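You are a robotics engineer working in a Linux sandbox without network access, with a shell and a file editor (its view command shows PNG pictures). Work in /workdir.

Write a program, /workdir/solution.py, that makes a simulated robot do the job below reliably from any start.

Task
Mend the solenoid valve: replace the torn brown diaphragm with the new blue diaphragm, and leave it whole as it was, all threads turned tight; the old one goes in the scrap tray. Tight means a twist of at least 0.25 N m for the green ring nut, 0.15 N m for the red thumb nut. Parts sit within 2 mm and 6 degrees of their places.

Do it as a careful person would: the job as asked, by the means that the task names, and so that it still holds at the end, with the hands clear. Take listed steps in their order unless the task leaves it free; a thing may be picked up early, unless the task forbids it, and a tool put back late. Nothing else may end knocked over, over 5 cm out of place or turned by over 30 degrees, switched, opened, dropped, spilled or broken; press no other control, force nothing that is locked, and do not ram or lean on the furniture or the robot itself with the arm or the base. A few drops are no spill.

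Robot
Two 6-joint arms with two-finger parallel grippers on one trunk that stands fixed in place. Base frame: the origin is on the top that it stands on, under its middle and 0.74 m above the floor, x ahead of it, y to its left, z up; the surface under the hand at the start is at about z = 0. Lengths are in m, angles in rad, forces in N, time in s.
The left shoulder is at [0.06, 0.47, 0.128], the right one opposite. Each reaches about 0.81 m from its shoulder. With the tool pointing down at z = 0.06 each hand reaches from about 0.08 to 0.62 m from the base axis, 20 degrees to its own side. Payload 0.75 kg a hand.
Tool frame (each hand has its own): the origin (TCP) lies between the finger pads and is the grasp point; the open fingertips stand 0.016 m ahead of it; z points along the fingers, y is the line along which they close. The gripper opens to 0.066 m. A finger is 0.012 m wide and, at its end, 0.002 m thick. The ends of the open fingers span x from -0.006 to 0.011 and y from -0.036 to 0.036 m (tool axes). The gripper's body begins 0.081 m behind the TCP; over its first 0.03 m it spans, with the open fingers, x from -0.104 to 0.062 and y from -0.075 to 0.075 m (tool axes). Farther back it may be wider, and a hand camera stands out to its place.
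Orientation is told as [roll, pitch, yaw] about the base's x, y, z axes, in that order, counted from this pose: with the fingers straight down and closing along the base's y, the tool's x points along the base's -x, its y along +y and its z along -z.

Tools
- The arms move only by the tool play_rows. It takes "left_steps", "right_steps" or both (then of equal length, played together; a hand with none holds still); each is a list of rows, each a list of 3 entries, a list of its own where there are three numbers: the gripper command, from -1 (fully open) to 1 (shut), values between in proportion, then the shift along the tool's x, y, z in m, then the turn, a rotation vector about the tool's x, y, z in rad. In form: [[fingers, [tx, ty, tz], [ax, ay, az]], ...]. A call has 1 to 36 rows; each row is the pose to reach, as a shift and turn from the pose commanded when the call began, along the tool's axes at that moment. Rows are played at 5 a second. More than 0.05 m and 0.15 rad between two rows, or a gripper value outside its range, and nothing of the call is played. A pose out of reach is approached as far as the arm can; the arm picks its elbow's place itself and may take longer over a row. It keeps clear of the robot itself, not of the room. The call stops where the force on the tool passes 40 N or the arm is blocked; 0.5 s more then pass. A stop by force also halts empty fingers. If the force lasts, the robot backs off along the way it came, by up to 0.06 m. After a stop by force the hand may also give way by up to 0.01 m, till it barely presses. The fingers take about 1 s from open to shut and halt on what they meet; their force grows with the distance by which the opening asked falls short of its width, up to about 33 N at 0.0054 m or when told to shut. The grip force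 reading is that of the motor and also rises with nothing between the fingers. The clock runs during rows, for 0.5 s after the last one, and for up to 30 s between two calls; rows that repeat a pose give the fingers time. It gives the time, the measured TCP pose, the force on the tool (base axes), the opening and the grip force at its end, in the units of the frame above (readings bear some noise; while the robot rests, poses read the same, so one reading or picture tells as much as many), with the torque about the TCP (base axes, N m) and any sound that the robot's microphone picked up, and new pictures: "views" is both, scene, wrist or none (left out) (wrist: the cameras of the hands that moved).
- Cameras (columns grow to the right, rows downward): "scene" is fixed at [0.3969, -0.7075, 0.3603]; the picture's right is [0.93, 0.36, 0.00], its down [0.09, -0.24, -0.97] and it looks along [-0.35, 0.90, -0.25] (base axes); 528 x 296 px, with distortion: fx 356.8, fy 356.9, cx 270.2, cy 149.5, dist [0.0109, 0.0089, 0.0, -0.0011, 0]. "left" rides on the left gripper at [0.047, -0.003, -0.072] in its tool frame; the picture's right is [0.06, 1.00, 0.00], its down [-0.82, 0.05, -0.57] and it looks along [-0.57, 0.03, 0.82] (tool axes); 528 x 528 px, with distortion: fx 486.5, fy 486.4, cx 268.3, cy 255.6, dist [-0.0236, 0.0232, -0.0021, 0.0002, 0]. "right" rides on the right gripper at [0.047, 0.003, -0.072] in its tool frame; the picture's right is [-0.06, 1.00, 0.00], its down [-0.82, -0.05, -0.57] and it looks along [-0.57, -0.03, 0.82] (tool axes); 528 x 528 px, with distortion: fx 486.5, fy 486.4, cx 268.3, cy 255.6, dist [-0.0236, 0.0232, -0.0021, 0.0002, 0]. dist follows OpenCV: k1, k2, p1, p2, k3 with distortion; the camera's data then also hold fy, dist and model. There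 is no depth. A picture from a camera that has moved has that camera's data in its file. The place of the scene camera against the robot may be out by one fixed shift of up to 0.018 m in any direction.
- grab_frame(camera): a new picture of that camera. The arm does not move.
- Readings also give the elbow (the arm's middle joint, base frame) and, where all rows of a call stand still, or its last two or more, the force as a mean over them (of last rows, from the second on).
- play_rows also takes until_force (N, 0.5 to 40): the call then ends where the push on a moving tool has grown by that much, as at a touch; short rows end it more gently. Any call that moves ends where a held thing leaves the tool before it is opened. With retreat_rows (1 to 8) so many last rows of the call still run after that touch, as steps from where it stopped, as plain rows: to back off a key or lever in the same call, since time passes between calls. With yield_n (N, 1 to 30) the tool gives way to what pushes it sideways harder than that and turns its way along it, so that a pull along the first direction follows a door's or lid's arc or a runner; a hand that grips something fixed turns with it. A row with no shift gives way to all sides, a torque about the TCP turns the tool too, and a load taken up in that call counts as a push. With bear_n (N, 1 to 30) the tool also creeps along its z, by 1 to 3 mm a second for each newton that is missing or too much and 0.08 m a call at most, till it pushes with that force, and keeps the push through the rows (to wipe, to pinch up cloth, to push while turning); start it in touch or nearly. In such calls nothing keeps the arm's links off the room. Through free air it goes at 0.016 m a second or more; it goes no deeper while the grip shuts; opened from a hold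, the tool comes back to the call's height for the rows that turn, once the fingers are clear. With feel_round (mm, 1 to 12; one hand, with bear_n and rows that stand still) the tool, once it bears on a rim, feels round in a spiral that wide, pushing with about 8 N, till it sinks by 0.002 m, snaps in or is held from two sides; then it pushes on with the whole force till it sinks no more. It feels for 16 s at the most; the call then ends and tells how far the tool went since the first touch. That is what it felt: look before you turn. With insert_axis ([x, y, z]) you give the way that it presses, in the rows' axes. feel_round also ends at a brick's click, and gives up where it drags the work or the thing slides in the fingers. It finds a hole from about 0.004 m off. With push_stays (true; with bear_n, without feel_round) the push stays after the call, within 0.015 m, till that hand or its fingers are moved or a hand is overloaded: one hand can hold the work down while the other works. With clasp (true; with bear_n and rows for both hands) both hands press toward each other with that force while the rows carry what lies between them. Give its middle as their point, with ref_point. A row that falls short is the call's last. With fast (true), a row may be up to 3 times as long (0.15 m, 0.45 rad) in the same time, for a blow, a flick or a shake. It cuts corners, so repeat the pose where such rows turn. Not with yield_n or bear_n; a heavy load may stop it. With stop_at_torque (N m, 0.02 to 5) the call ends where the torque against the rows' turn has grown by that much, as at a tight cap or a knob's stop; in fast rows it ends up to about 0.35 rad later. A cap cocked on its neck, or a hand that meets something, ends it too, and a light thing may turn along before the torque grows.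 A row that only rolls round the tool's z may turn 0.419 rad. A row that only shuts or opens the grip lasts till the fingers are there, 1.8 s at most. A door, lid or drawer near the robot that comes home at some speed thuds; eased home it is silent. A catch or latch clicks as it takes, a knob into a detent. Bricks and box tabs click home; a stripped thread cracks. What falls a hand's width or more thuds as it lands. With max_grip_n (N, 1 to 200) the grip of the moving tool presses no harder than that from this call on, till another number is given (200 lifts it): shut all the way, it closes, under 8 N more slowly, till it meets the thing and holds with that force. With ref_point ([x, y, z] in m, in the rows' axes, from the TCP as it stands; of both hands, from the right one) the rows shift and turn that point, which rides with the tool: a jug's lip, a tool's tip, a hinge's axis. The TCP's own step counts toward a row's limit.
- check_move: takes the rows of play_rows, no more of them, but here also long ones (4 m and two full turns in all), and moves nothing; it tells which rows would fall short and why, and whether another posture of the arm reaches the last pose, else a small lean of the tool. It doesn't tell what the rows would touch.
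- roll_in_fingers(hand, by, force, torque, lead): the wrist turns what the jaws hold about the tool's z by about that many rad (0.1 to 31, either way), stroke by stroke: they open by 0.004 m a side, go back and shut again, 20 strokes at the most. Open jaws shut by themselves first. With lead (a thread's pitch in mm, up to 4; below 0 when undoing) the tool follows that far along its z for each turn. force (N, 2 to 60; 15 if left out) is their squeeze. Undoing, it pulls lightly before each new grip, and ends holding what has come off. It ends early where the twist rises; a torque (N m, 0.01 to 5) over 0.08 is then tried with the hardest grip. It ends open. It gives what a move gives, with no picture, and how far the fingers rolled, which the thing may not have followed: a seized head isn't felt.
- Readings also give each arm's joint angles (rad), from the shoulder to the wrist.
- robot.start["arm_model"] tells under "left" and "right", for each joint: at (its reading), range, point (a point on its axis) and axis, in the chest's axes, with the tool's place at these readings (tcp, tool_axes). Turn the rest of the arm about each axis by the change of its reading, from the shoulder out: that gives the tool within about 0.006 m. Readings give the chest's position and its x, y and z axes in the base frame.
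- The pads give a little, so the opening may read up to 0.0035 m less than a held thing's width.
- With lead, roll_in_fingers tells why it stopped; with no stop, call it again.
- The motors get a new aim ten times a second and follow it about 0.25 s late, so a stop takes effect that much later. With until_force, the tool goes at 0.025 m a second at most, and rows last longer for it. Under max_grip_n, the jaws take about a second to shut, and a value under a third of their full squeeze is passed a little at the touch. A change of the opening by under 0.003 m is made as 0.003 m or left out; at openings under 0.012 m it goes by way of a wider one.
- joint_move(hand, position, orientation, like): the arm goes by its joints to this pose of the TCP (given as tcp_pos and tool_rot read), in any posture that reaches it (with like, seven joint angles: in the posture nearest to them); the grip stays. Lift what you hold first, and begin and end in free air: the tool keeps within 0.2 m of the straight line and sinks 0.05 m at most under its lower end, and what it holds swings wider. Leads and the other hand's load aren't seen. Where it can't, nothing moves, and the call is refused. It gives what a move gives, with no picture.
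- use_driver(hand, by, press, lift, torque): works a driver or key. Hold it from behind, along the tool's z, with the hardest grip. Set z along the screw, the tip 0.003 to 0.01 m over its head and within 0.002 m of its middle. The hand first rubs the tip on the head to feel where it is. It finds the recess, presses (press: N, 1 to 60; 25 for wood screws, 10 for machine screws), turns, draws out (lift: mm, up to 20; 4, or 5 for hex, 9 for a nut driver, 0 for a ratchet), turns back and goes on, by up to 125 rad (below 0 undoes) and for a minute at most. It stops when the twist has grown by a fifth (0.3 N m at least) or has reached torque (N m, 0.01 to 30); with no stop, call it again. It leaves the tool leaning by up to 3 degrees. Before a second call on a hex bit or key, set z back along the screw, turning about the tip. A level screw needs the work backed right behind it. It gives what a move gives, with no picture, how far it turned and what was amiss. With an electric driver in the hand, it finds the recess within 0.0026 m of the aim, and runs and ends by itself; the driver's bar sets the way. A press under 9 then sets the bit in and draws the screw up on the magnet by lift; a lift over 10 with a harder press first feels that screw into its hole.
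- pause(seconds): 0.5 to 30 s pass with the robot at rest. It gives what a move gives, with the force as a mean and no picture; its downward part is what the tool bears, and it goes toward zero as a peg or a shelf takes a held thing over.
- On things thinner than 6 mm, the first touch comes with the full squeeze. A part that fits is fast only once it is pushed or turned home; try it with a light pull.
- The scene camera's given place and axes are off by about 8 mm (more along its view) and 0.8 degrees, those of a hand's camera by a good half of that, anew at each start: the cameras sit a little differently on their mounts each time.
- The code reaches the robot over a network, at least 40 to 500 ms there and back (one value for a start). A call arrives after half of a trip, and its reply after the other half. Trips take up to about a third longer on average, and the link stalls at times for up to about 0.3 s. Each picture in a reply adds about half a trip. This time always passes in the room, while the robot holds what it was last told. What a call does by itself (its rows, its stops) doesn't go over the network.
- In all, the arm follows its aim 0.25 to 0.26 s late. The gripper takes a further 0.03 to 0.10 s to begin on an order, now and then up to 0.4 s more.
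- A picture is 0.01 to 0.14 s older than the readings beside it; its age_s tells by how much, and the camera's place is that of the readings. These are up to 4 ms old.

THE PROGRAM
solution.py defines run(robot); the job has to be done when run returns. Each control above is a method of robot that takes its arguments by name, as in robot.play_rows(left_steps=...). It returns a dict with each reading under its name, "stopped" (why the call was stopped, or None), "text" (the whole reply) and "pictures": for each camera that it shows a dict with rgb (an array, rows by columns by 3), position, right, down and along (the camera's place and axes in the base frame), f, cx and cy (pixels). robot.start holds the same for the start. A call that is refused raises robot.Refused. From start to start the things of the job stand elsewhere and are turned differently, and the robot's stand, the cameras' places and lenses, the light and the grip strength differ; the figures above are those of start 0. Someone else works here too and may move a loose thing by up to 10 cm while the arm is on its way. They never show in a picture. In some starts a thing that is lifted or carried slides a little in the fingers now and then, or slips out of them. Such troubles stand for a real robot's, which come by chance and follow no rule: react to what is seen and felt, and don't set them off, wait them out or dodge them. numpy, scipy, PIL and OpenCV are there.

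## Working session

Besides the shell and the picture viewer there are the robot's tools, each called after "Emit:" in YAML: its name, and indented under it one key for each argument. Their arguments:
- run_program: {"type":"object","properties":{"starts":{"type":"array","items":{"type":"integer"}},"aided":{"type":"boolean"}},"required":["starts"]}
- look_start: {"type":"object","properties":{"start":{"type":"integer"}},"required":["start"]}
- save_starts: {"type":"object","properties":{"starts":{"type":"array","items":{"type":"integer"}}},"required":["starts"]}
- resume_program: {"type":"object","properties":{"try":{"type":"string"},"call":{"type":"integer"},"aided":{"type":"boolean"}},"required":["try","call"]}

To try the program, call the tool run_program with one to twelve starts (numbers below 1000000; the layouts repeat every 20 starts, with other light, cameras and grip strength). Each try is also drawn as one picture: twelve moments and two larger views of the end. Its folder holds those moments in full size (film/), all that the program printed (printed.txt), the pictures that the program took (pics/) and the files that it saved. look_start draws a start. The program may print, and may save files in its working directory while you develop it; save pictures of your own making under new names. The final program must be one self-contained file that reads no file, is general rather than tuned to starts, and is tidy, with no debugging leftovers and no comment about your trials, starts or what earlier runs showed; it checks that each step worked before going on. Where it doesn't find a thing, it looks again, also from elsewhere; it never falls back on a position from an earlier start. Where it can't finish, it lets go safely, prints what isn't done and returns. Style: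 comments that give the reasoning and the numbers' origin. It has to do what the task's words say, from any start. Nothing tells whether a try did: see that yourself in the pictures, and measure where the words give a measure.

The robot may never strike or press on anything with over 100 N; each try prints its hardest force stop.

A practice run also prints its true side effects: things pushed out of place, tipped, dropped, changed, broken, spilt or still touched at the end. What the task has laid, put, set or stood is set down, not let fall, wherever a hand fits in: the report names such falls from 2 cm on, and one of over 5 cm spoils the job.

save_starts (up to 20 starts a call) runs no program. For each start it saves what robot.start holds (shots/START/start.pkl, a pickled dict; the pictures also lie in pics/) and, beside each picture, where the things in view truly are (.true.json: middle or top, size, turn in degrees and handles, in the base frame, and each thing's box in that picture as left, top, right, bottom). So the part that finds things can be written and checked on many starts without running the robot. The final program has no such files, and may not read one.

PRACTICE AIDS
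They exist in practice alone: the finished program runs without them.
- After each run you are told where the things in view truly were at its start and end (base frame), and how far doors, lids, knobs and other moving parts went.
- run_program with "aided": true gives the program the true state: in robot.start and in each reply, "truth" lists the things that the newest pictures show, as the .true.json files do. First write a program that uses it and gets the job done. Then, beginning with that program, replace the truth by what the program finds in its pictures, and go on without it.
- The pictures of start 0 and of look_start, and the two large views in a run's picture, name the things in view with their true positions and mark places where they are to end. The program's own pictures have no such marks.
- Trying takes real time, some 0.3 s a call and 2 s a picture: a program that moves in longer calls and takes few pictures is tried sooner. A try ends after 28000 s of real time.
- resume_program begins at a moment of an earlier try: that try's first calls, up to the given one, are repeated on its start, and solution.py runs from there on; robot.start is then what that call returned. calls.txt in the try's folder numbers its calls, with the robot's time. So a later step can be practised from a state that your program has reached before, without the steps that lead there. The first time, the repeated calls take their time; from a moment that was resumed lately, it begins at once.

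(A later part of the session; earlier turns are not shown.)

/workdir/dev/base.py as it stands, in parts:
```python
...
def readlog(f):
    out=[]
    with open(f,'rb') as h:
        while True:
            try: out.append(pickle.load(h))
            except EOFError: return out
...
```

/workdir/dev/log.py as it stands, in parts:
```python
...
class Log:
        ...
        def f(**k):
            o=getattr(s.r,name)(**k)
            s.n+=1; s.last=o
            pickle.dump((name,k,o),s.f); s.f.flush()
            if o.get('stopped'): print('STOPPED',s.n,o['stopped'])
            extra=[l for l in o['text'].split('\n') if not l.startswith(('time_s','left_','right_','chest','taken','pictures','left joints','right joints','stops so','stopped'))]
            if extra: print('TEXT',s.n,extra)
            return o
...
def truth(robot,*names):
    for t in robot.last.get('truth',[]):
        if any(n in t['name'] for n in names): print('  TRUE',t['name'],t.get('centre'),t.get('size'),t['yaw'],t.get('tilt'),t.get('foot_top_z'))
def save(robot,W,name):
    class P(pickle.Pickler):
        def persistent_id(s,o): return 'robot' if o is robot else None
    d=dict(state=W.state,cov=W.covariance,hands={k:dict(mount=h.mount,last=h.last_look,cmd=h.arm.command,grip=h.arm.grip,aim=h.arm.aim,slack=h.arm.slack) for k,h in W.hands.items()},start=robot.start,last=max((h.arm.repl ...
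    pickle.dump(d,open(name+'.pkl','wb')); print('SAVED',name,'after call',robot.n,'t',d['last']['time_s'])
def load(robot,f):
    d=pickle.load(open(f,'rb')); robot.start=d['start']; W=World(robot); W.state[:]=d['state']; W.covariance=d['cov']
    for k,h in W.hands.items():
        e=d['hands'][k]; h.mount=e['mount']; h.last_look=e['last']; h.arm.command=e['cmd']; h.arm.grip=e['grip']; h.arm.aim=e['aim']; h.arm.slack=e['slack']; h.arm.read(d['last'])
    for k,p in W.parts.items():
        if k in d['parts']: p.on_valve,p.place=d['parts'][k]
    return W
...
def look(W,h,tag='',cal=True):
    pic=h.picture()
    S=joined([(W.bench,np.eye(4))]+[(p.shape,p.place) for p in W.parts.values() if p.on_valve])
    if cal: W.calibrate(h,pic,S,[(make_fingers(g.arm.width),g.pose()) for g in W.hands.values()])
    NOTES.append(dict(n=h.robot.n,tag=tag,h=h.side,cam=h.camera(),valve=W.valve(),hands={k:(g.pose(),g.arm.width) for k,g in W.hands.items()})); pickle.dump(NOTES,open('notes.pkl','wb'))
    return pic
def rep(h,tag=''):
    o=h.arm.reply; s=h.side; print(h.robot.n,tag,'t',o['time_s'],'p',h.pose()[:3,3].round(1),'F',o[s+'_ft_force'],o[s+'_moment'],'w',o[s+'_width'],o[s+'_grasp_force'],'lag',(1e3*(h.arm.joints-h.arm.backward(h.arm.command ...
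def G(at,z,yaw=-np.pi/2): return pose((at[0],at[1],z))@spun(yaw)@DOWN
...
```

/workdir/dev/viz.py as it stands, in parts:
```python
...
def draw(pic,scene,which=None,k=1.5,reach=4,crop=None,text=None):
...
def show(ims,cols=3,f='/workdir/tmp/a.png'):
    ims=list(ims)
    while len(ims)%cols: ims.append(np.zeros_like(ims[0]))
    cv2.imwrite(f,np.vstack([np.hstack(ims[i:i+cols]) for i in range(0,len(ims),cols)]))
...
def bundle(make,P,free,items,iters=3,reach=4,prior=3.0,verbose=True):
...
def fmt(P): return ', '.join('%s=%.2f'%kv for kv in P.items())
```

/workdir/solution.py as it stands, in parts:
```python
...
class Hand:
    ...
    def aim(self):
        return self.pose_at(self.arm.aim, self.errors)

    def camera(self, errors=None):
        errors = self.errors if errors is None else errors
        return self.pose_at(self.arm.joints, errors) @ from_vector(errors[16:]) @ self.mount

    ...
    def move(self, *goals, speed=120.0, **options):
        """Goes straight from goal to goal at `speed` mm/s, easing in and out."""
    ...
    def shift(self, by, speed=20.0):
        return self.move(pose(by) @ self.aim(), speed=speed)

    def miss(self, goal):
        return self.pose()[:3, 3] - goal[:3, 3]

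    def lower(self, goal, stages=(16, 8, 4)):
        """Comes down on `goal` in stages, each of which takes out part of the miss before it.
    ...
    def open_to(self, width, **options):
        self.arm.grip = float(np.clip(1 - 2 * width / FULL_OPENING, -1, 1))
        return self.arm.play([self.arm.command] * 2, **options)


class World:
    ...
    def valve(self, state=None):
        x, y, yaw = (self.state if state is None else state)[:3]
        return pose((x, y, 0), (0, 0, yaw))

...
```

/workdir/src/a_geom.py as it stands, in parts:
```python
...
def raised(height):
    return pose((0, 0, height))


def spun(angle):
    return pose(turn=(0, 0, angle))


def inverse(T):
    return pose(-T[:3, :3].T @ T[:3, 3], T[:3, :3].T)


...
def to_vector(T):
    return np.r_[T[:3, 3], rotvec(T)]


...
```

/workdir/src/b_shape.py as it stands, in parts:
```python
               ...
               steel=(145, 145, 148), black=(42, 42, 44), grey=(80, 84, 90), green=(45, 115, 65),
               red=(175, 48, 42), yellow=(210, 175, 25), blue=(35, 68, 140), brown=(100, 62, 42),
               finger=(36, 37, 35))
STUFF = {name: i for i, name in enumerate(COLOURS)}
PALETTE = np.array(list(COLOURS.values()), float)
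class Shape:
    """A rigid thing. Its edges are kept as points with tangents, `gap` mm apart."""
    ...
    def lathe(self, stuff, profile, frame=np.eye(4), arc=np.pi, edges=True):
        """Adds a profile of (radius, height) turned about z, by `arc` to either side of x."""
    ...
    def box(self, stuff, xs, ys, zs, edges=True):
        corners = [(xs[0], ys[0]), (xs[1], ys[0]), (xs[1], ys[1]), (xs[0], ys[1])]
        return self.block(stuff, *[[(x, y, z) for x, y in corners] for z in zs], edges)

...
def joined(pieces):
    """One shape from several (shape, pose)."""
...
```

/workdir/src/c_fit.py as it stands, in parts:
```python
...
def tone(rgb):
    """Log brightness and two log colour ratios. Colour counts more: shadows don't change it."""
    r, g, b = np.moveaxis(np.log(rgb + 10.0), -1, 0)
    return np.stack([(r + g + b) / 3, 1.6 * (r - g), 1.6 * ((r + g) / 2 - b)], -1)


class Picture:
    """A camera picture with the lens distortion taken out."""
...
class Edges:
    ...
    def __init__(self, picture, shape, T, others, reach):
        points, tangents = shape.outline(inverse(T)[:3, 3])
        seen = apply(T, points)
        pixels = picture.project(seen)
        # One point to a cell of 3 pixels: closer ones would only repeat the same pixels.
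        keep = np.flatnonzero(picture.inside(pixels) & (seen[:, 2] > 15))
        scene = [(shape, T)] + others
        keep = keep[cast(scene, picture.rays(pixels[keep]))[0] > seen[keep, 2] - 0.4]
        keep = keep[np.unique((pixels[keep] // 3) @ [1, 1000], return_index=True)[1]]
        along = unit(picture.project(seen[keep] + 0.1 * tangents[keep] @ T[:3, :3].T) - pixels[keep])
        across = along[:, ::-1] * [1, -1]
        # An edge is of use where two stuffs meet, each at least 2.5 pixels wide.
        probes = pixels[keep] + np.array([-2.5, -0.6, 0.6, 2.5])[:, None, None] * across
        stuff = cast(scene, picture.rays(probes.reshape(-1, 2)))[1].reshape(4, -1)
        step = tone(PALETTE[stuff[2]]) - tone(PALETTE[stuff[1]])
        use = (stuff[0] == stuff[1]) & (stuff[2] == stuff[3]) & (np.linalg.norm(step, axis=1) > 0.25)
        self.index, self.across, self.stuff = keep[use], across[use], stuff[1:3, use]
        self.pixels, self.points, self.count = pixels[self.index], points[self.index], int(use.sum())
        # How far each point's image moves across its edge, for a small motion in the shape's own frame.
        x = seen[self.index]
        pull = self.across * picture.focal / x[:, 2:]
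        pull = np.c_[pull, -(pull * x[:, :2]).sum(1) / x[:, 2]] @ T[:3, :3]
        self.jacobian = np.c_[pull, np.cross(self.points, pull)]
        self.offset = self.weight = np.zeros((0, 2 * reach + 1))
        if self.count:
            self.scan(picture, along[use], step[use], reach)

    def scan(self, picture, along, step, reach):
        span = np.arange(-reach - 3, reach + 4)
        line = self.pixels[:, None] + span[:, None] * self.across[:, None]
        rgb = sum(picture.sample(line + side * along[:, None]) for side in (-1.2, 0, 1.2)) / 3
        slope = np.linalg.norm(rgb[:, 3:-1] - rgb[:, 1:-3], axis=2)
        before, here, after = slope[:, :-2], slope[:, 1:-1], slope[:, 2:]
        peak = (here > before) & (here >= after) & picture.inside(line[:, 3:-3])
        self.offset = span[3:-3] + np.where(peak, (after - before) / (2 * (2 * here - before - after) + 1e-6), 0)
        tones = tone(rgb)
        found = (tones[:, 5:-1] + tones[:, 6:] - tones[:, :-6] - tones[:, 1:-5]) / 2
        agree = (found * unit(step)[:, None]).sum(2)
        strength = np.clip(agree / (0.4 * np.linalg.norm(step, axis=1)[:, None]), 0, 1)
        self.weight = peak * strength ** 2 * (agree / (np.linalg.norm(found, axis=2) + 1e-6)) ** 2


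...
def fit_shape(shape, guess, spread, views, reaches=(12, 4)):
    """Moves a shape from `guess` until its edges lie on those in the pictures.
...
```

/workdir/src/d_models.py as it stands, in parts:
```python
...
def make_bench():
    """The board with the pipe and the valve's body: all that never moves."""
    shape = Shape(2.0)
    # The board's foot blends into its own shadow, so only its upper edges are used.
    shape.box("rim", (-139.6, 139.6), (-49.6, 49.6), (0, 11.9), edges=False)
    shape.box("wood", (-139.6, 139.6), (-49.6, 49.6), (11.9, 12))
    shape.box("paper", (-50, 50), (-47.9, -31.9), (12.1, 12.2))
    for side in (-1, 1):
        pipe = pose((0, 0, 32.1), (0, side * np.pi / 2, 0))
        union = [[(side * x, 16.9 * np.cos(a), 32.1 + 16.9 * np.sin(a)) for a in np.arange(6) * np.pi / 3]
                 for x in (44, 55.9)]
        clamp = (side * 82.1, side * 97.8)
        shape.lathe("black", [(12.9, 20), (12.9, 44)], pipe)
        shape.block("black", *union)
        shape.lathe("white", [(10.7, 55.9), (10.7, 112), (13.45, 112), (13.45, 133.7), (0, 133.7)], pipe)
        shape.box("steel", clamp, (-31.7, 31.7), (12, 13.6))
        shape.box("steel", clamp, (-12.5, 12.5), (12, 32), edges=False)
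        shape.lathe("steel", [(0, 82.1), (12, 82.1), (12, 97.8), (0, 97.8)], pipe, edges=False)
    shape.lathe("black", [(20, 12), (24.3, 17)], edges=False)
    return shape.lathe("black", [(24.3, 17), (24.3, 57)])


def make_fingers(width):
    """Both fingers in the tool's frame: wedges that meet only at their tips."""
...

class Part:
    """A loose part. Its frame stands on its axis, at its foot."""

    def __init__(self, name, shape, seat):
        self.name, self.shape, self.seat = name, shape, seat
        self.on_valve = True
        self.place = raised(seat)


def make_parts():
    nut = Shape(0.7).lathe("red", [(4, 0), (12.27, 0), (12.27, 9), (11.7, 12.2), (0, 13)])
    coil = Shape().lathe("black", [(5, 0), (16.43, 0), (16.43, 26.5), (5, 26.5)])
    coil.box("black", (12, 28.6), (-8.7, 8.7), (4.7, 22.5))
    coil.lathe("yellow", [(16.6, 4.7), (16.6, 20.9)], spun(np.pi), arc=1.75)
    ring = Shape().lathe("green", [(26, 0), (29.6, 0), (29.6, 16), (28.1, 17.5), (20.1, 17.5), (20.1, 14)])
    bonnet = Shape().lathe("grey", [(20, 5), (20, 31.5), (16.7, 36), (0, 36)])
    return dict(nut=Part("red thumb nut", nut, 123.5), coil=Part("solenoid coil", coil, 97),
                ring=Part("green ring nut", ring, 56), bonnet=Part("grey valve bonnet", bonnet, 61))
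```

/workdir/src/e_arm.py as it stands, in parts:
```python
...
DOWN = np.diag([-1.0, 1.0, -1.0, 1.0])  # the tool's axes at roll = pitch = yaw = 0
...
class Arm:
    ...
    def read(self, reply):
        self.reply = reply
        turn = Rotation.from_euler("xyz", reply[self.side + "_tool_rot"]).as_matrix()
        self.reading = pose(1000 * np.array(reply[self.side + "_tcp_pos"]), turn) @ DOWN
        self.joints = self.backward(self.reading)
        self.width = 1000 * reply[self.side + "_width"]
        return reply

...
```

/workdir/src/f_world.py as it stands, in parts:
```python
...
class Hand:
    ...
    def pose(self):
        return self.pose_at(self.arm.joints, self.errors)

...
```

View /workdir/tmp/a.png

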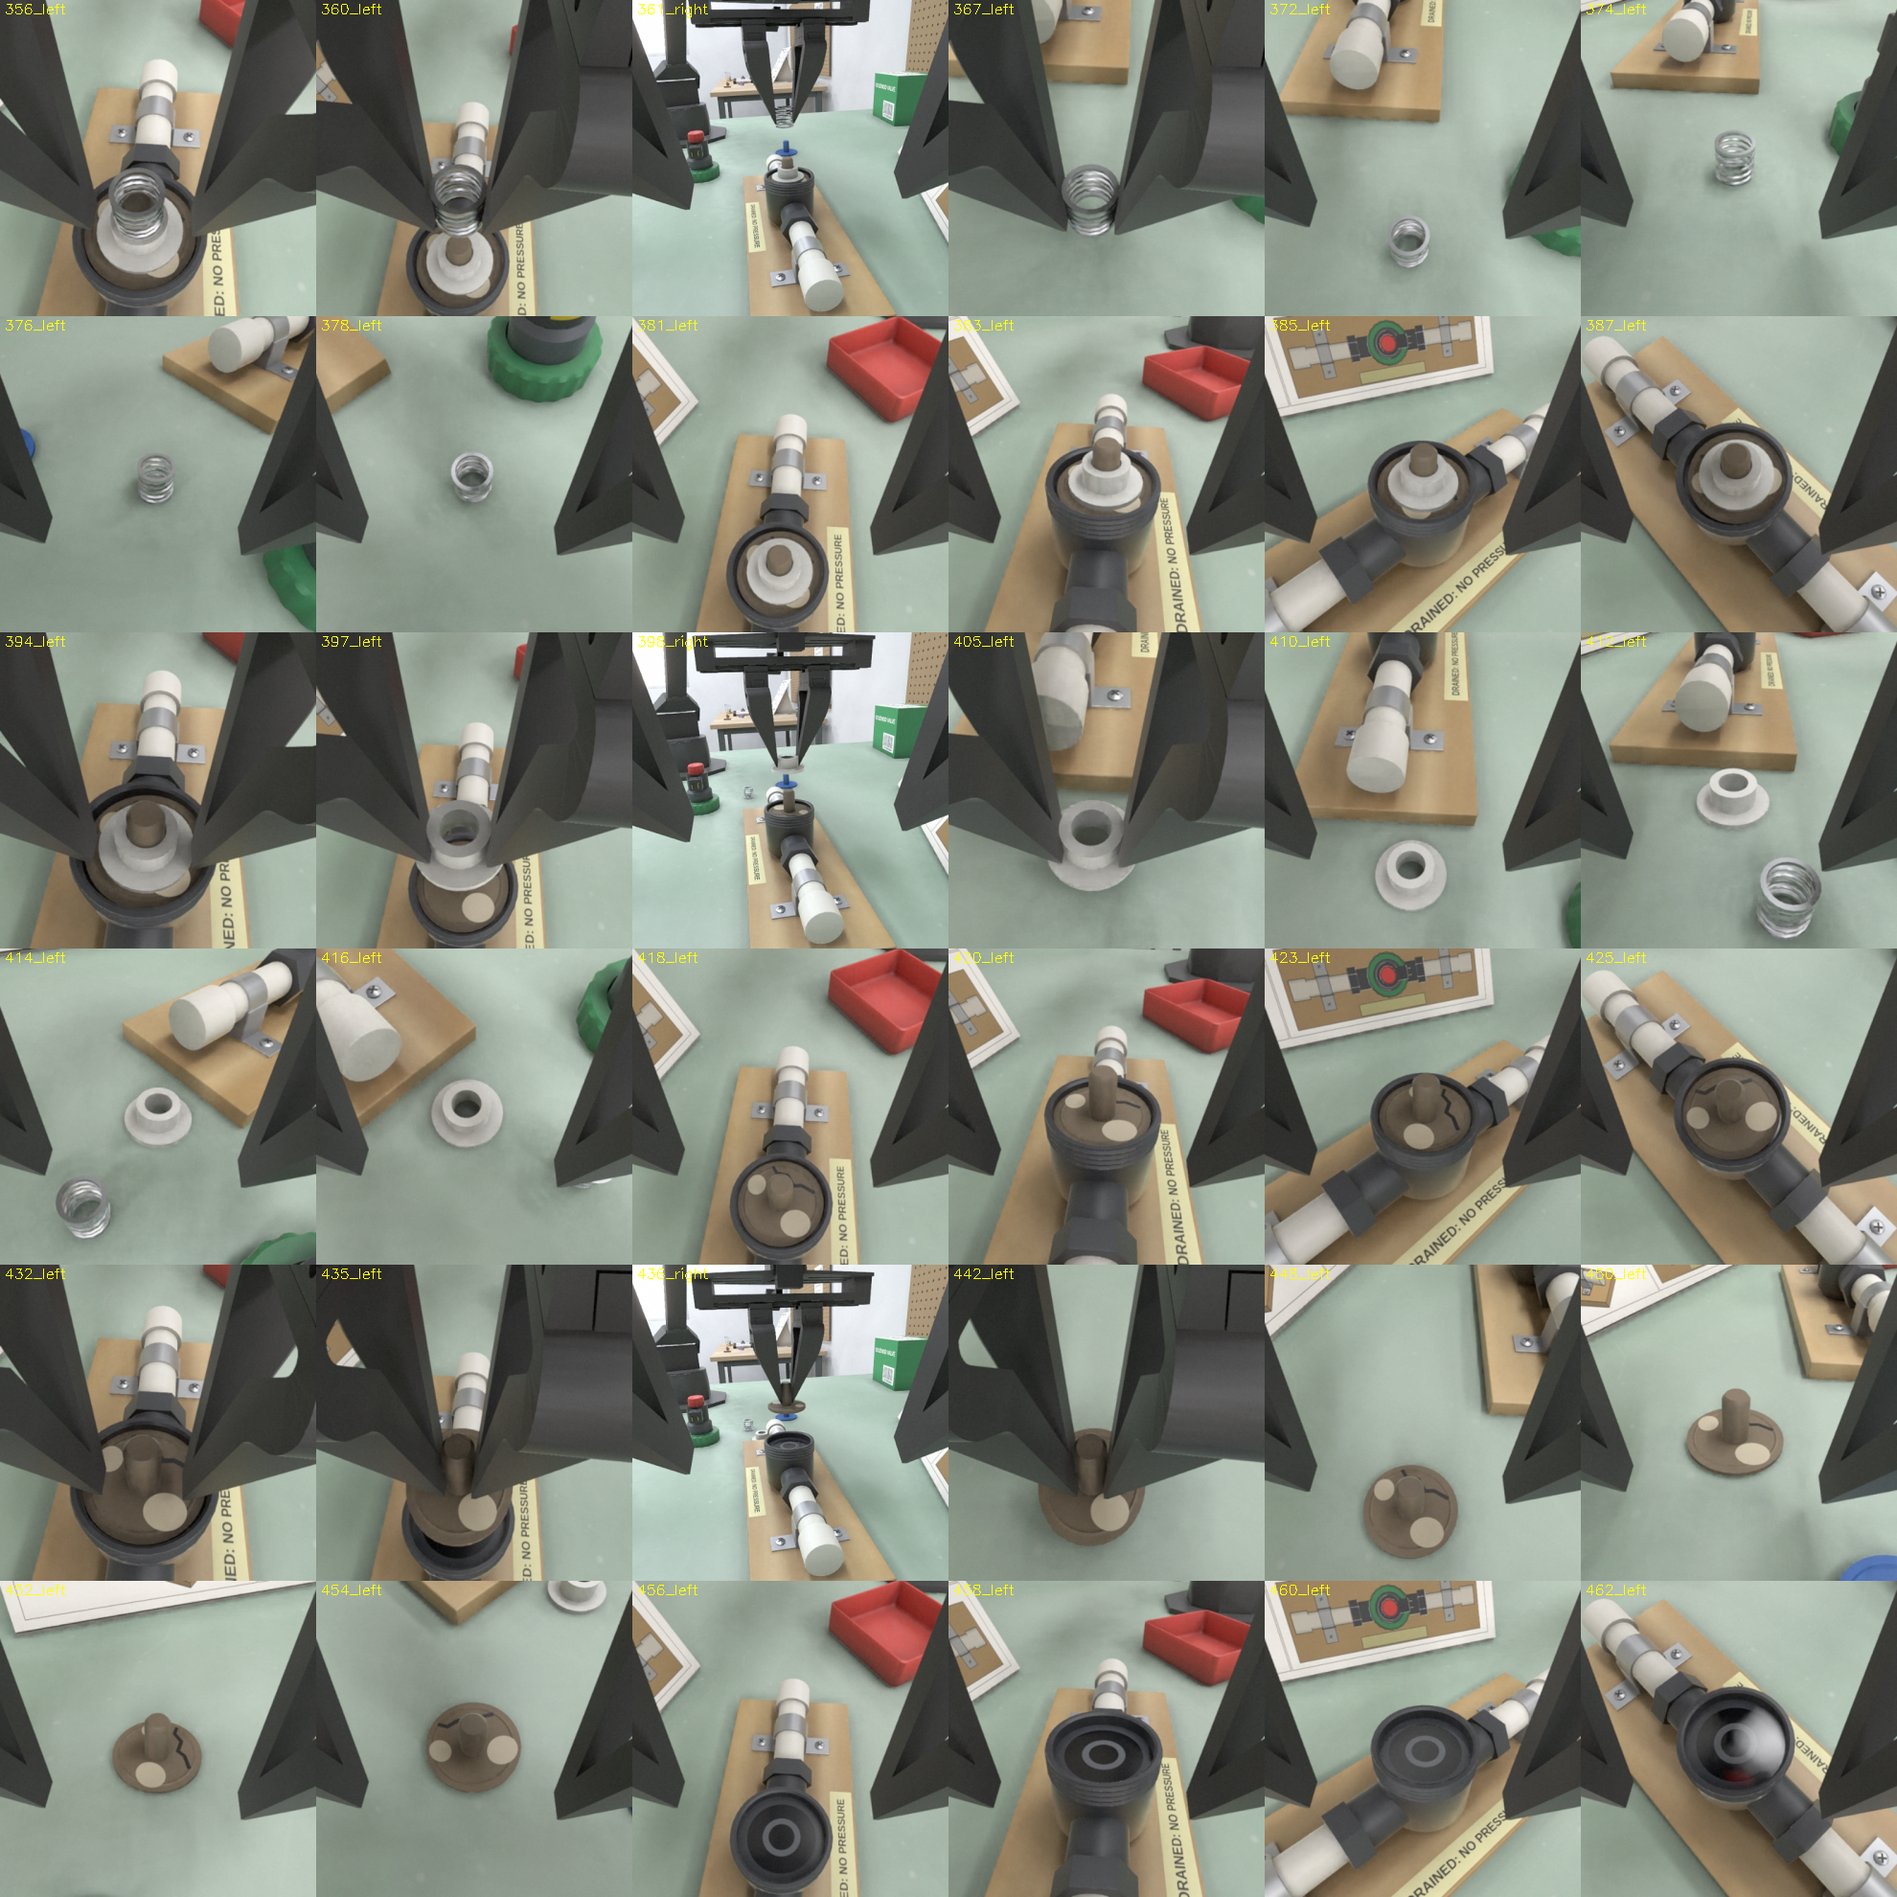

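```bash
cd /workdir/dev && cat >> viz.py <<'EOF'
def notes(run):
    L=readlog(run+'/log.pkl'); N=pickle.load(open(run+'/notes.pkl','rb'))
    for n in N:
        o=L[n['n']][2]; n['pic']=Picture(o['pictures'][n['h']]); n['truth']={t['name']:t for t in o.get('truth',[])}
        n['fing']=[(make_fingers(w),inverse(n['cam'])@T) for T,w in n['hands'].values()]
    return N
EOF
cat > cal6.py <<'EOF'
from viz import *
N=notes('../runs/025_start1')
def dia(P): return Shape(0.7).lathe('brown',[(0,0),(P['r'],0),(P['r'],P['t']),(P['s'],P['t']),(P['s'],P['c']),(P['s2'],P['h']),(0,P['h'])])
def plate(P): return Shape(0.7).lathe('white',[(P['b'],0),(P['r'],0),(P['r'],P['t']),(P['s'],P['t']),(P['s'],P['h']),(P['b'],P['h'])]).lathe('grey',[(P['b'],0),(P['b'],P['h'])],edges=False)
ims=[]
for key,name,make,P in (('torn','torn brown diaphragm',dia,dict(r=22,t=3,s=5.7,c=23,s2=4,h=26)),('plate','white backing plate',plate,dict(r=17,t=2.5,s=10.5,b=6.5,h=13))):
    items=[]
    for n in N:
        if n['tag']==key+' table':
            c=np.array(n['truth'][name]['centre'])*1e3
            T=inverse(n['cam'])@pose((c[0],c[1],0)); f=fit_shape(make(P),T,[2,2,1,.005,.005,0],[(n['pic'],np.eye(4),n['fing'])],(14,4))
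            print(f.score,to_vector(inverse(T)@f.pose))
            items.append(dict(pic=n['pic'],T=f.pose,spread=[2,2,.3,.003,.003,0],fing=n['fing']))
    print(fmt(bundle(make,P,list(P),items,4)))
    ims+=[draw(I['pic'],[(make(P),I['T'])]+I['fing'],[0],k=2,crop=(150,180 if i else 300,228,228)) for i,I in enumerate(items)]
def body(P):
    S=make_bench().lathe('black',[(24.3,P['z0']),(P['r'],P['z0']),(P['r'],P['z']),(P['ri'],P['z']),(P['ri'],58),(0,58)])
    return joined([(S,np.eye(4)),(dia(dict(r=22,t=3,s=5.7,c=23,s2=4,h=26)),raised(58))])
P=dict(z0=55,r=26,z=65,ri=23)
items=[dict(pic=n['pic'],T=inverse(n['cam'])@n['valve'],spread=[1,1,1,.005,.005,.005],fing=n['fing']) for n in N if n['tag'] in('plate gone','torn gone')]
print(fmt(bundle(body,P,['z0','r','z'],items,4)))
ims+=[draw(I['pic'],[(body(P),I['T'])]+I['fing'],[0],k=2,crop=(150,170 if i else 300,228,228)) for i,I in enumerate(items[:4])]
ims+=[draw(n['pic'],[],[],k=4,crop=(205,210 if i else 345,114,114)) for i,n in enumerate([n for n in N if n['tag']=='spring table'])]
show(ims,4)
EOF
python cal6.py
```

```text
0.9939759036144579 [-1.0807  1.052   1.6498 -0.0001  0.0007  0.    ]
0.936046511627907 [-0.8962  0.9054  1.2613  0.0046 -0.0027  0.    ]
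1.0 [-1.1412  1.0869  1.4914  0.0019  0.0024 -0.    ]
0.9876543209876543 [-1.1509  1.1696  1.4302  0.0007  0.0004  0.    ]
iter 0 score 0.979 min 0.94 max step 0.77
iter 1 score 0.981 min 0.94 max step 0.11
iter 2 score 0.982 min 0.95 max step 0.05
iter 3 score 0.985 min 0.95 max step 0.03
r=22.16, t=2.38, s=5.95, c=22.90, s2=4.51, h=25.09
0.9010416666666666 [-0.9176 -1.4884 -1.9039 -0.0044 -0.0008  0.    ]
0.72 [-1.1951 -0.7752 -0.0167 -0.0049 -0.002   0.    ]
0.813953488372093 [-0.9318 -0.4823 -0.548  -0.0031 -0.0029 -0.    ]
0.8934010152284264 [-2.0186 -0.8187 -1.3679 -0.003   0.0017  0.    ]
iter 0 score 0.832 min 0.73 max step 0.43
iter 1 score 0.838 min 0.73 max step 0.18
iter 2 score 0.849 min 0.75 max step 0.15
iter 3 score 0.848 min 0.76 max step 0.15
r=16.99, t=2.09, s=10.74, b=6.66, h=12.15
iter 0 score 0.715 min 0.66 max step 2.11
iter 1 score 0.733 min 0.68 max step 0.18
iter 2 score 0.731 min 0.68 max step 0.02
iter 3 score 0.732 min 0.68 max step 0.01
z0=52.82, r=26.24, z=63.97, ri=23.00
```

View /workdir/tmp/a.png

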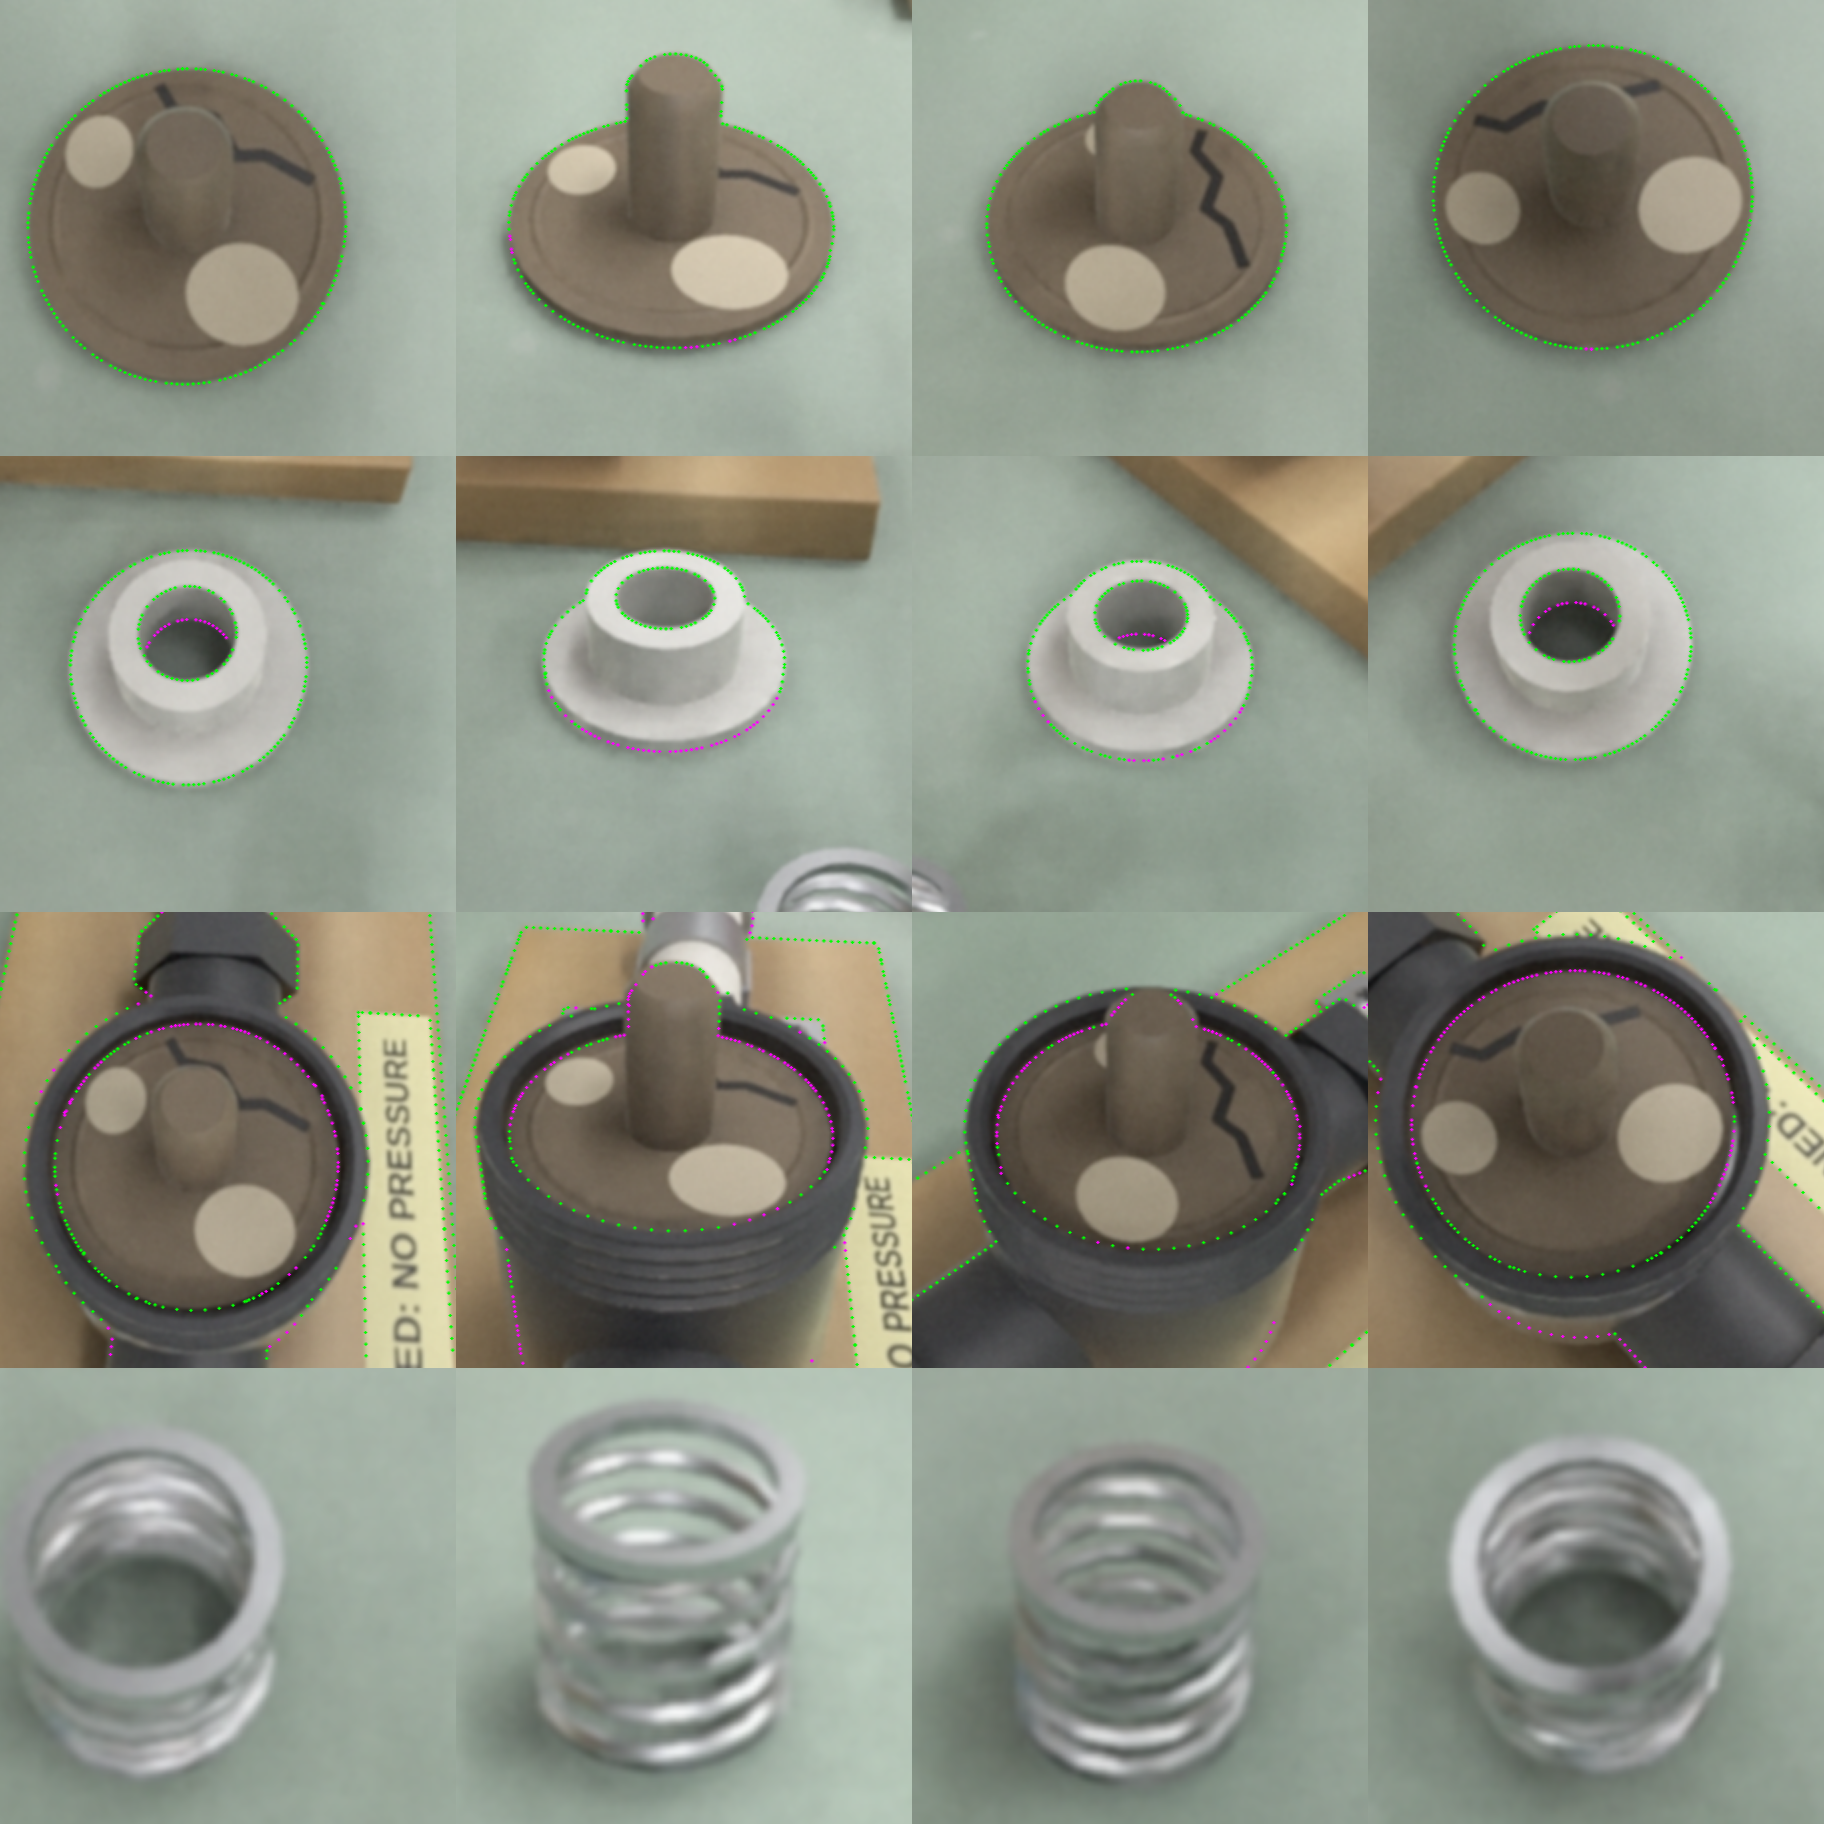

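```bash
cd /workdir && python - <<'EOF'
p='/workdir/src/b_shape.py'; s=open(p).read()
s=s.replace("brown=(100, 62, 42),\n               finger=(36, 37, 35))","brown=(95, 72, 52),\n               finger=(36, 37, 35), wire=(140, 140, 142))")
open(p,'w').write(s)
p='/workdir/src/c_fit.py'; s=open(p).read()
s=s.replace('''        step = tone(PALETTE[stuff[2]]) - tone(PALETTE[stuff[1]])
''','''        # Shiny wire may be bright or dark, so at its edges mostly the colour counts.
        scale = np.where((stuff == STUFF["wire"]).any(0)[:, None], (0.25, 1, 1), 1)
        step = scale * (tone(PALETTE[stuff[2]]) - tone(PALETTE[stuff[1]]))
''')
s=s.replace("self.scan(picture, along[use], step[use], reach)","self.scan(picture, along[use], step[use], scale[use, None], reach)")
s=s.replace("def scan(self, picture, along, step, reach):","def scan(self, picture, along, step, scale, reach):")
s=s.replace('''        slope = np.linalg.norm(rgb[:, 3:-1] - rgb[:, 1:-3], axis=2)
''','''        tones = scale * tone(rgb)
        profile = np.where(scale[..., :1] < 1, tones, rgb)
        slope = np.linalg.norm(profile[:, 3:-1] - profile[:, 1:-3], axis=2)
''').replace('''        tones = tone(rgb)
        found''','''        found''')
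open(p,'w').write(s)
p='/workdir/src/d_models.py'; s=open(p).read()
s=s.replace('''[(24.3, 17), (24.3, 57)])''','''[(24.3, 17), (24.3, 52.8), (26.2, 52.8), (26.2, 64), (23, 64), (23, 58), (0, 58)])''')
s=s[:s.index('class Part:')]+'''class Part:
    """A loose part. Its frame stands on its axis, at its foot.

    `seat` is the foot's height in the valve, and `entry` its height when it first meets what guides it there.
    It is `width` across where it is gripped, with the TCP `hold` above its foot.
    """

    def __init__(self, name, shape, size, seat, entry, width, hold):
        self.name, self.shape, self.seat, self.entry, self.width, self.hold = name, shape, seat, entry, width, hold
        self.radius, self.height = size
        self.on_valve = True
        self.place = raised(seat)


def make_parts():
    # Bonnet, coil and thumb nut stay screwed together: they are the valve's head.
    head = Shape().lathe("grey", [(22, 0), (22, 3), (26, 3), (26, 9), (20, 9), (20, 31.5), (16.7, 36), (0, 36)])
    head.lathe("black", [(16.43, 36), (16.43, 62.5), (5, 62.5)]).box("black", (12, 28.6), (-8.7, 8.7), (40.7, 58.5))
    head.lathe("yellow", [(16.6, 40.7), (16.6, 56.9)], spun(np.pi), arc=1.75)
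    head.lathe("red", [(12.27, 62.5), (12.27, 71.5), (11.7, 74.7), (0, 75.5)])
    ring = Shape().lathe("green", [(26, 0), (29.6, 0), (29.6, 16), (28.1, 17.5), (20.1, 17.5), (20.1, 14)])
    spring = Shape(0.6).lathe("wire", [(7, 0.3), (8.8, 0.3), (9, 19), (7, 19), (7, 0.3)])
    # The plate's shaded rim is as dark as the table, so its disc is drawn without one.
    plate = Shape(0.6).lathe("white", [(17, 2.2), (10.7, 2.2), (10.7, 12.4), (6.65, 12.4)])
    plate.lathe("grey", [(6.65, 12.4), (6.65, 0), (0, 0)], edges=False)
    disc = [(0, 0), (22.1, 0), (22.1, 2.7), (6, 2.7), (6, 23.3), (4.5, 25.6), (0, 25.6)]
    return dict(head=Part("valve head", head, (31, 75.5), 61, 69, 31, 58),
                ring=Part("green ring nut", ring, (30.5, 17.5), 56, 65, 60, 19),
                spring=Part("spring", spring, (9, 19), 73.5, 84, 17, 19),
                plate=Part("white backing plate", plate, (17, 12.5), 61, 84, 20, 20.5),
                old=Part("torn brown diaphragm", Shape(0.7).lathe("brown", disc), (22, 26), 58, 64, 10.5, 22),
                new=Part("new blue diaphragm", Shape(0.7).lathe("blue", disc), (22, 26), 58, 64, 10.5, 22))


'''
open(p,'w').write(s)
EOF
cd dev; cat > cal7.py <<'EOF'
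from viz import *
np.set_printoptions(precision=2,suppress=True,linewidth=200)
N=notes('../runs/025_start1'); P=make_parts(); B=make_bench()
ims=[]
for key,name,part in (('spring','valve spring',P['spring']),('plate','white backing plate',P['plate']),('torn','torn brown diaphragm',P['old'])):
    for n in N:
        if n['tag'].split()[0]==key and n['h']=='left' and ('held' in n['tag'] or 'open' in n['tag'] or key=='spring' and 'table' in n['tag']):
            c=np.array(n['truth'][name]['centre'])*1e3
            T=inverse(n['cam'])@pose(c-[0,0,part.height/2]); o=n['fing']+[(B,inverse(n['cam'])@n['valve'])]+[(P[k].shape,inverse(n['cam'])@n['valve']@P[k].place) for k in dict(spring=['plate','old'],plate=['old'],torn=[])[key]]
            f=fit_shape(part.shape,T,[2,2,2,.05,.05,0] if 'held' in n['tag'] else [2,2,1,.005,.005,0],[(n['pic'],np.eye(4),o)],(14,4))
            print(n['tag'],'%.2f'%f.score,f.count,to_vector(inverse(T)@f.pose)*[1,1,1,57,57,57],to_vector(inverse(n['hands']['left'][0]@DOWN)@n['cam']@f.pose)[:3])
            ims.append(draw(n['pic'],[(part.shape,f.pose)]+o,[0],k=1.7,crop=(150,300 if 'table' not in n['tag'] or len(ims)==3 else 150,228,228)))
show(ims,5)
EOF
python cal7.py
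```

```text
spring open 0.91 74 [ 0.47 -0.28 -0.82 -0.02 -0.03  0.  ] [ -0.27   2.02 -20.72]
spring held 0.54 78 [ 0.19 -0.97 -2.11 -1.81 -5.37 -0.02] [  0.17   0.39 -19.65]
spring held 0.83 128 [-0.3  -1.74 -1.39 -2.66 -1.71 -0.01] [  1.11   0.88 -19.81]
spring table 0.88 129 [-1.51 -1.08 -2.27 -0.41 -0.05 -0.  ] [  0.76   1.07 -59.15]
spring table 0.82 96 [-1.56 -3.18 -2.87  0.01 -0.04 -0.  ] [ 30.82  -1.21 -39.49]
spring table 0.72 87 [ 0.02 -1.62 -2.84 -0.04 -0.05  0.  ] [ 36.29  -1.85 -49.05]
spring table 0.79 124 [-2.35 -0.29 -1.36 -0.08  0.11 -0.  ] [ 33.51  -2.36 -39.33]
plate open 0.91 164 [ 0.36 -0.65 -1.   -0.18 -0.06 -0.  ] [  0.56  -0.68 -18.91]
plate held 0.86 159 [ 0.54  0.61  1.17  0.93 -0.43 -0.  ] [ -0.11   0.16 -16.86]
plate held 0.90 185 [-0.88 -0.    1.51  0.8   0.46 -0.  ] [  0.04   0.02 -17.07]
torn open 0.78 112 [ 0.95 -0.24  0.24  0.14  0.04  0.  ] [ -0.12   0.31 -22.32]
torn held 0.60 122 [ 2.37 -0.83 -2.97 -7.18  3.46 -0.13] [ -0.4    2.98 -23.02]
torn held 0.46 127 [ 1.31  0.98 -1.85 -5.05  3.09 -0.11] [ -0.43   3.   -22.58]
```

View /workdir/tmp/a.png

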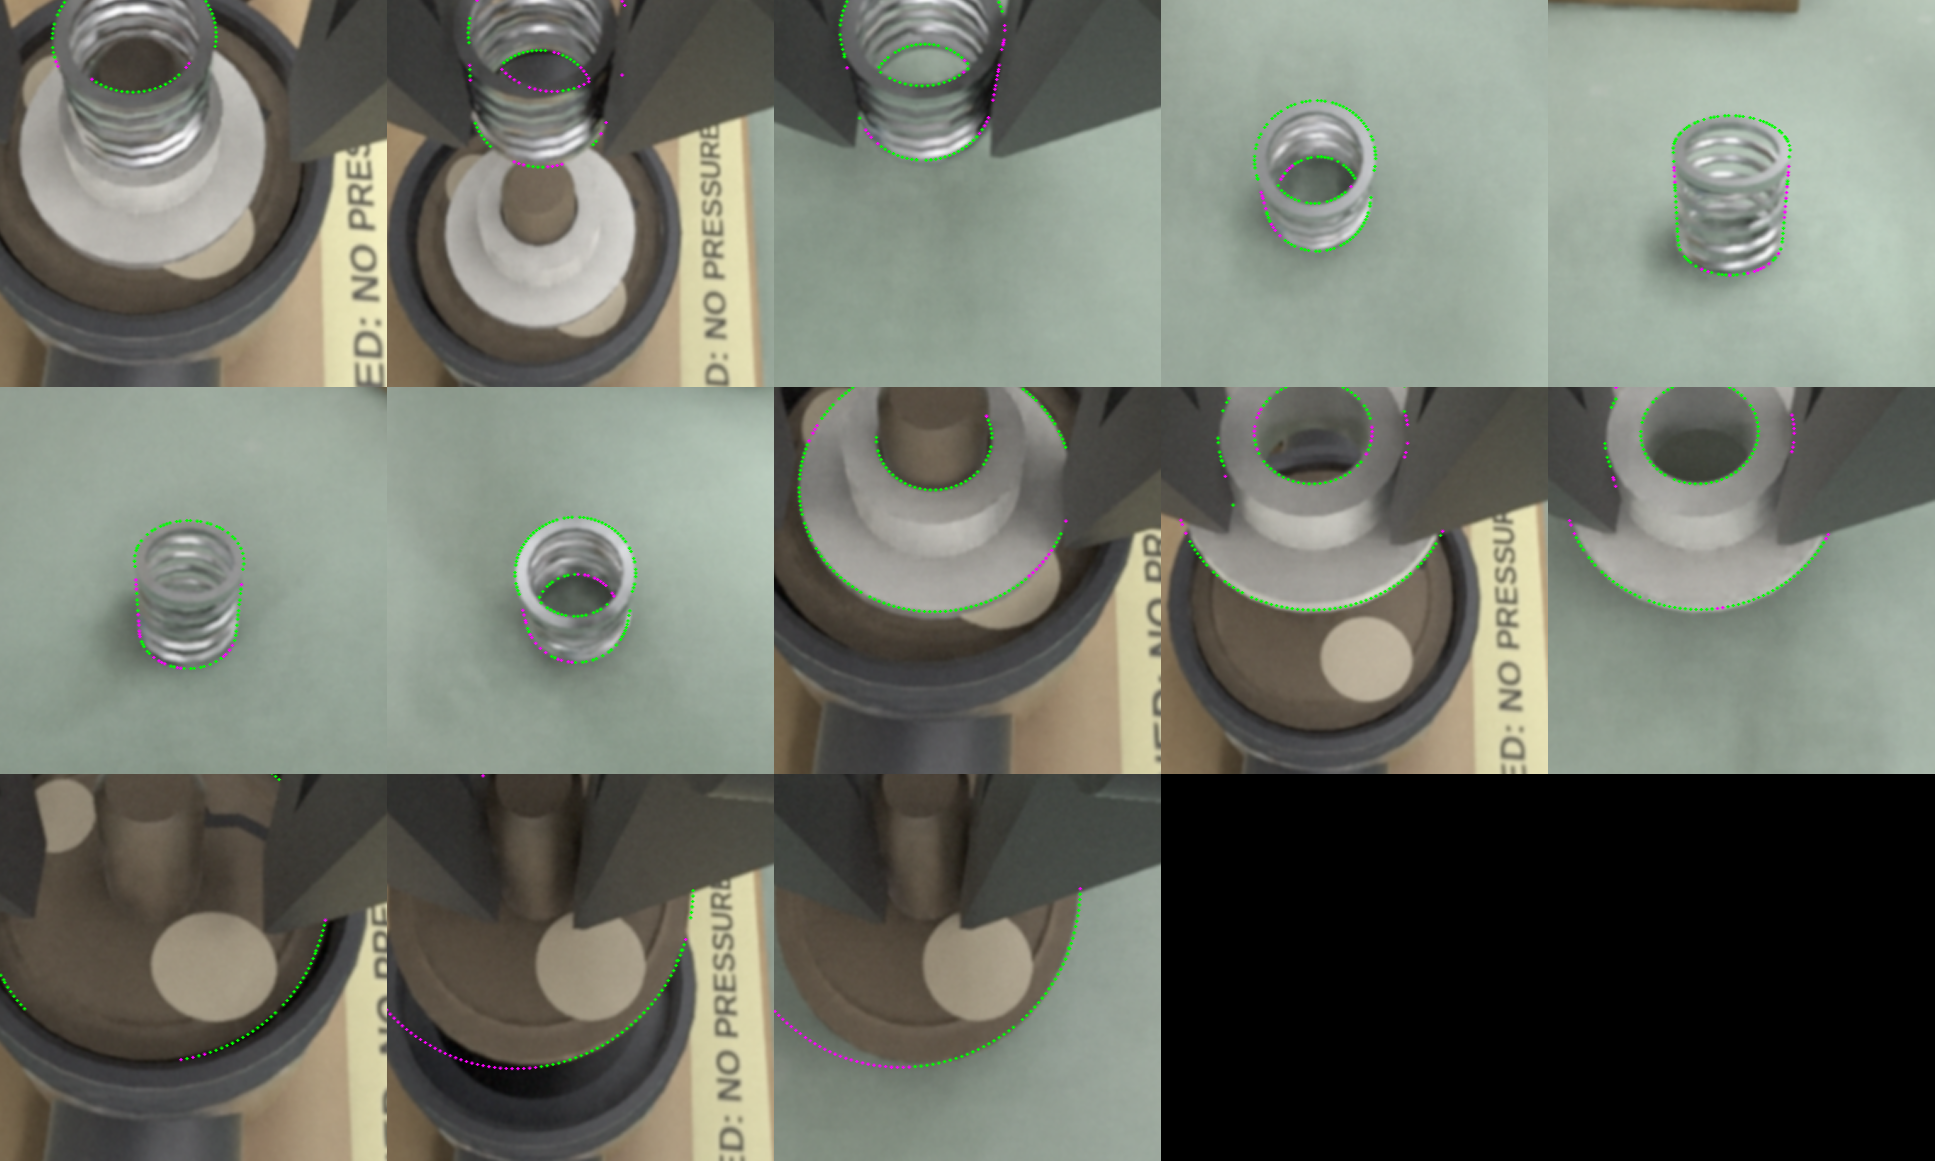

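```bash
cd /workdir && cat >> dev/log.py <<'EOF'
def tpos(robot,name):
    for t in robot.last.get('truth',[]):
        if name in t['name']: return np.array(t['centre'])*1e3
def scene(W,but=()):
    return [(W.bench,W.valve())]+[(p.shape,W.valve()@p.place) for p in W.parts.values() if p.on_valve and p not in but]+[(make_fingers(g.arm.width),g.pose()) for g in W.hands.values()]
def pick(W,L,part,at,name,yaw=-np.pi/2):
    robot=L.robot; L.open_to(min(66,part.width+30)); a=L.aim(); a[2,3]=z=max(150,part.hold+100)
    L.move(a,G(at,z),G(at,part.hold+35)); T=pose((at[0],at[1],0),(0,0,yaw))
    S=joined([(part.shape,np.eye(4)),(W.parts['ring'].shape,np.eye(4))]) if part is W.parts['head'] else part.shape
    f=fit_shape(S,T,[3,3,2,.005,.005,.03],[(look(W,L,name+' table',0),L.camera(),scene(W))],(24,10,4))
    g=G(f.pose[:2,3],f.pose[2,3]+part.hold); L.lower(g); rep(L,'fit %.2f'%f.score); L.open_to(0,max_grip_n=200); H=inverse(L.pose())@f.pose; H[1,3]=0
    L.shift((0,0,20)); f=fit_shape(part.shape,L.pose()@H,[1.5,.3,1.5,.005,.02,.02],[(look(W,L,name+' held',0),L.camera(),scene(W))],(14,4))
    H2=inverse(L.pose())@f.pose; print('in hand %.2f'%f.score,to_vector(DOWN@H),to_vector(DOWN@H2)); rep(L); truth(robot,name)
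    return H2
def seat(W,L,part,H,name,off=(0,0)):
    robot=L.robot; V=pose((*off,0))@W.valve()
    a=L.aim(); a[2,3]=part.hold+105
    L.move(a,V@raised(105)@inverse(H)); look(W,L,name+' over',0)
    g=V@raised(part.entry+4)@inverse(H); L.lower(g); print('miss',L.miss(g)); truth(robot,name)
    z=part.entry+4
    while z>part.seat-1:
        d=min(5,z-part.seat+1); z-=d; L.shift((0,0,-d)); print(' z',z,L.miss(V@raised(z)@inverse(H)).round(1),L.arm.reply['left_ft_force'][2],end=''); truth(robot,name)
    L.open_to(part.width+14); truth(robot,name); L.shift((0,0,35),50); part.on_valve=True; L.open_to(50); look(W,L,name+' seated')
EOF
cat > dev/e15.py <<'EOF'
def run(robot):
    robot=Log(robot); W=load(robot,'/workdir/runs/025_start1/s7.pkl')
    L=W.hands['left']; R=W.hands['right']; A=L.arm
    for p in W.parts.values(): p.on_valve=False; p.place=raised(p.seat)
    for key,at,name in (('new',(289,274),'blue'),('plate',(232,168),'plate'),('spring',(212,221),'spring'),('head',(132,190),'bonnet')):
        H=pick(W,L,W.parts[key],at,name); save(robot,W,'h'+key); np.save('H'+key,H); seat(W,L,W.parts[key],H,name)
    truth(robot,'ring','plate','blue','bonnet')
    save(robot,W,'s8')
EOF
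cat src/*.py dev/log.py dev/e15.py > solution.py; tail -1 runs/025_start1/calls.txt
```

```text
412 613.0 s grab_frame
```

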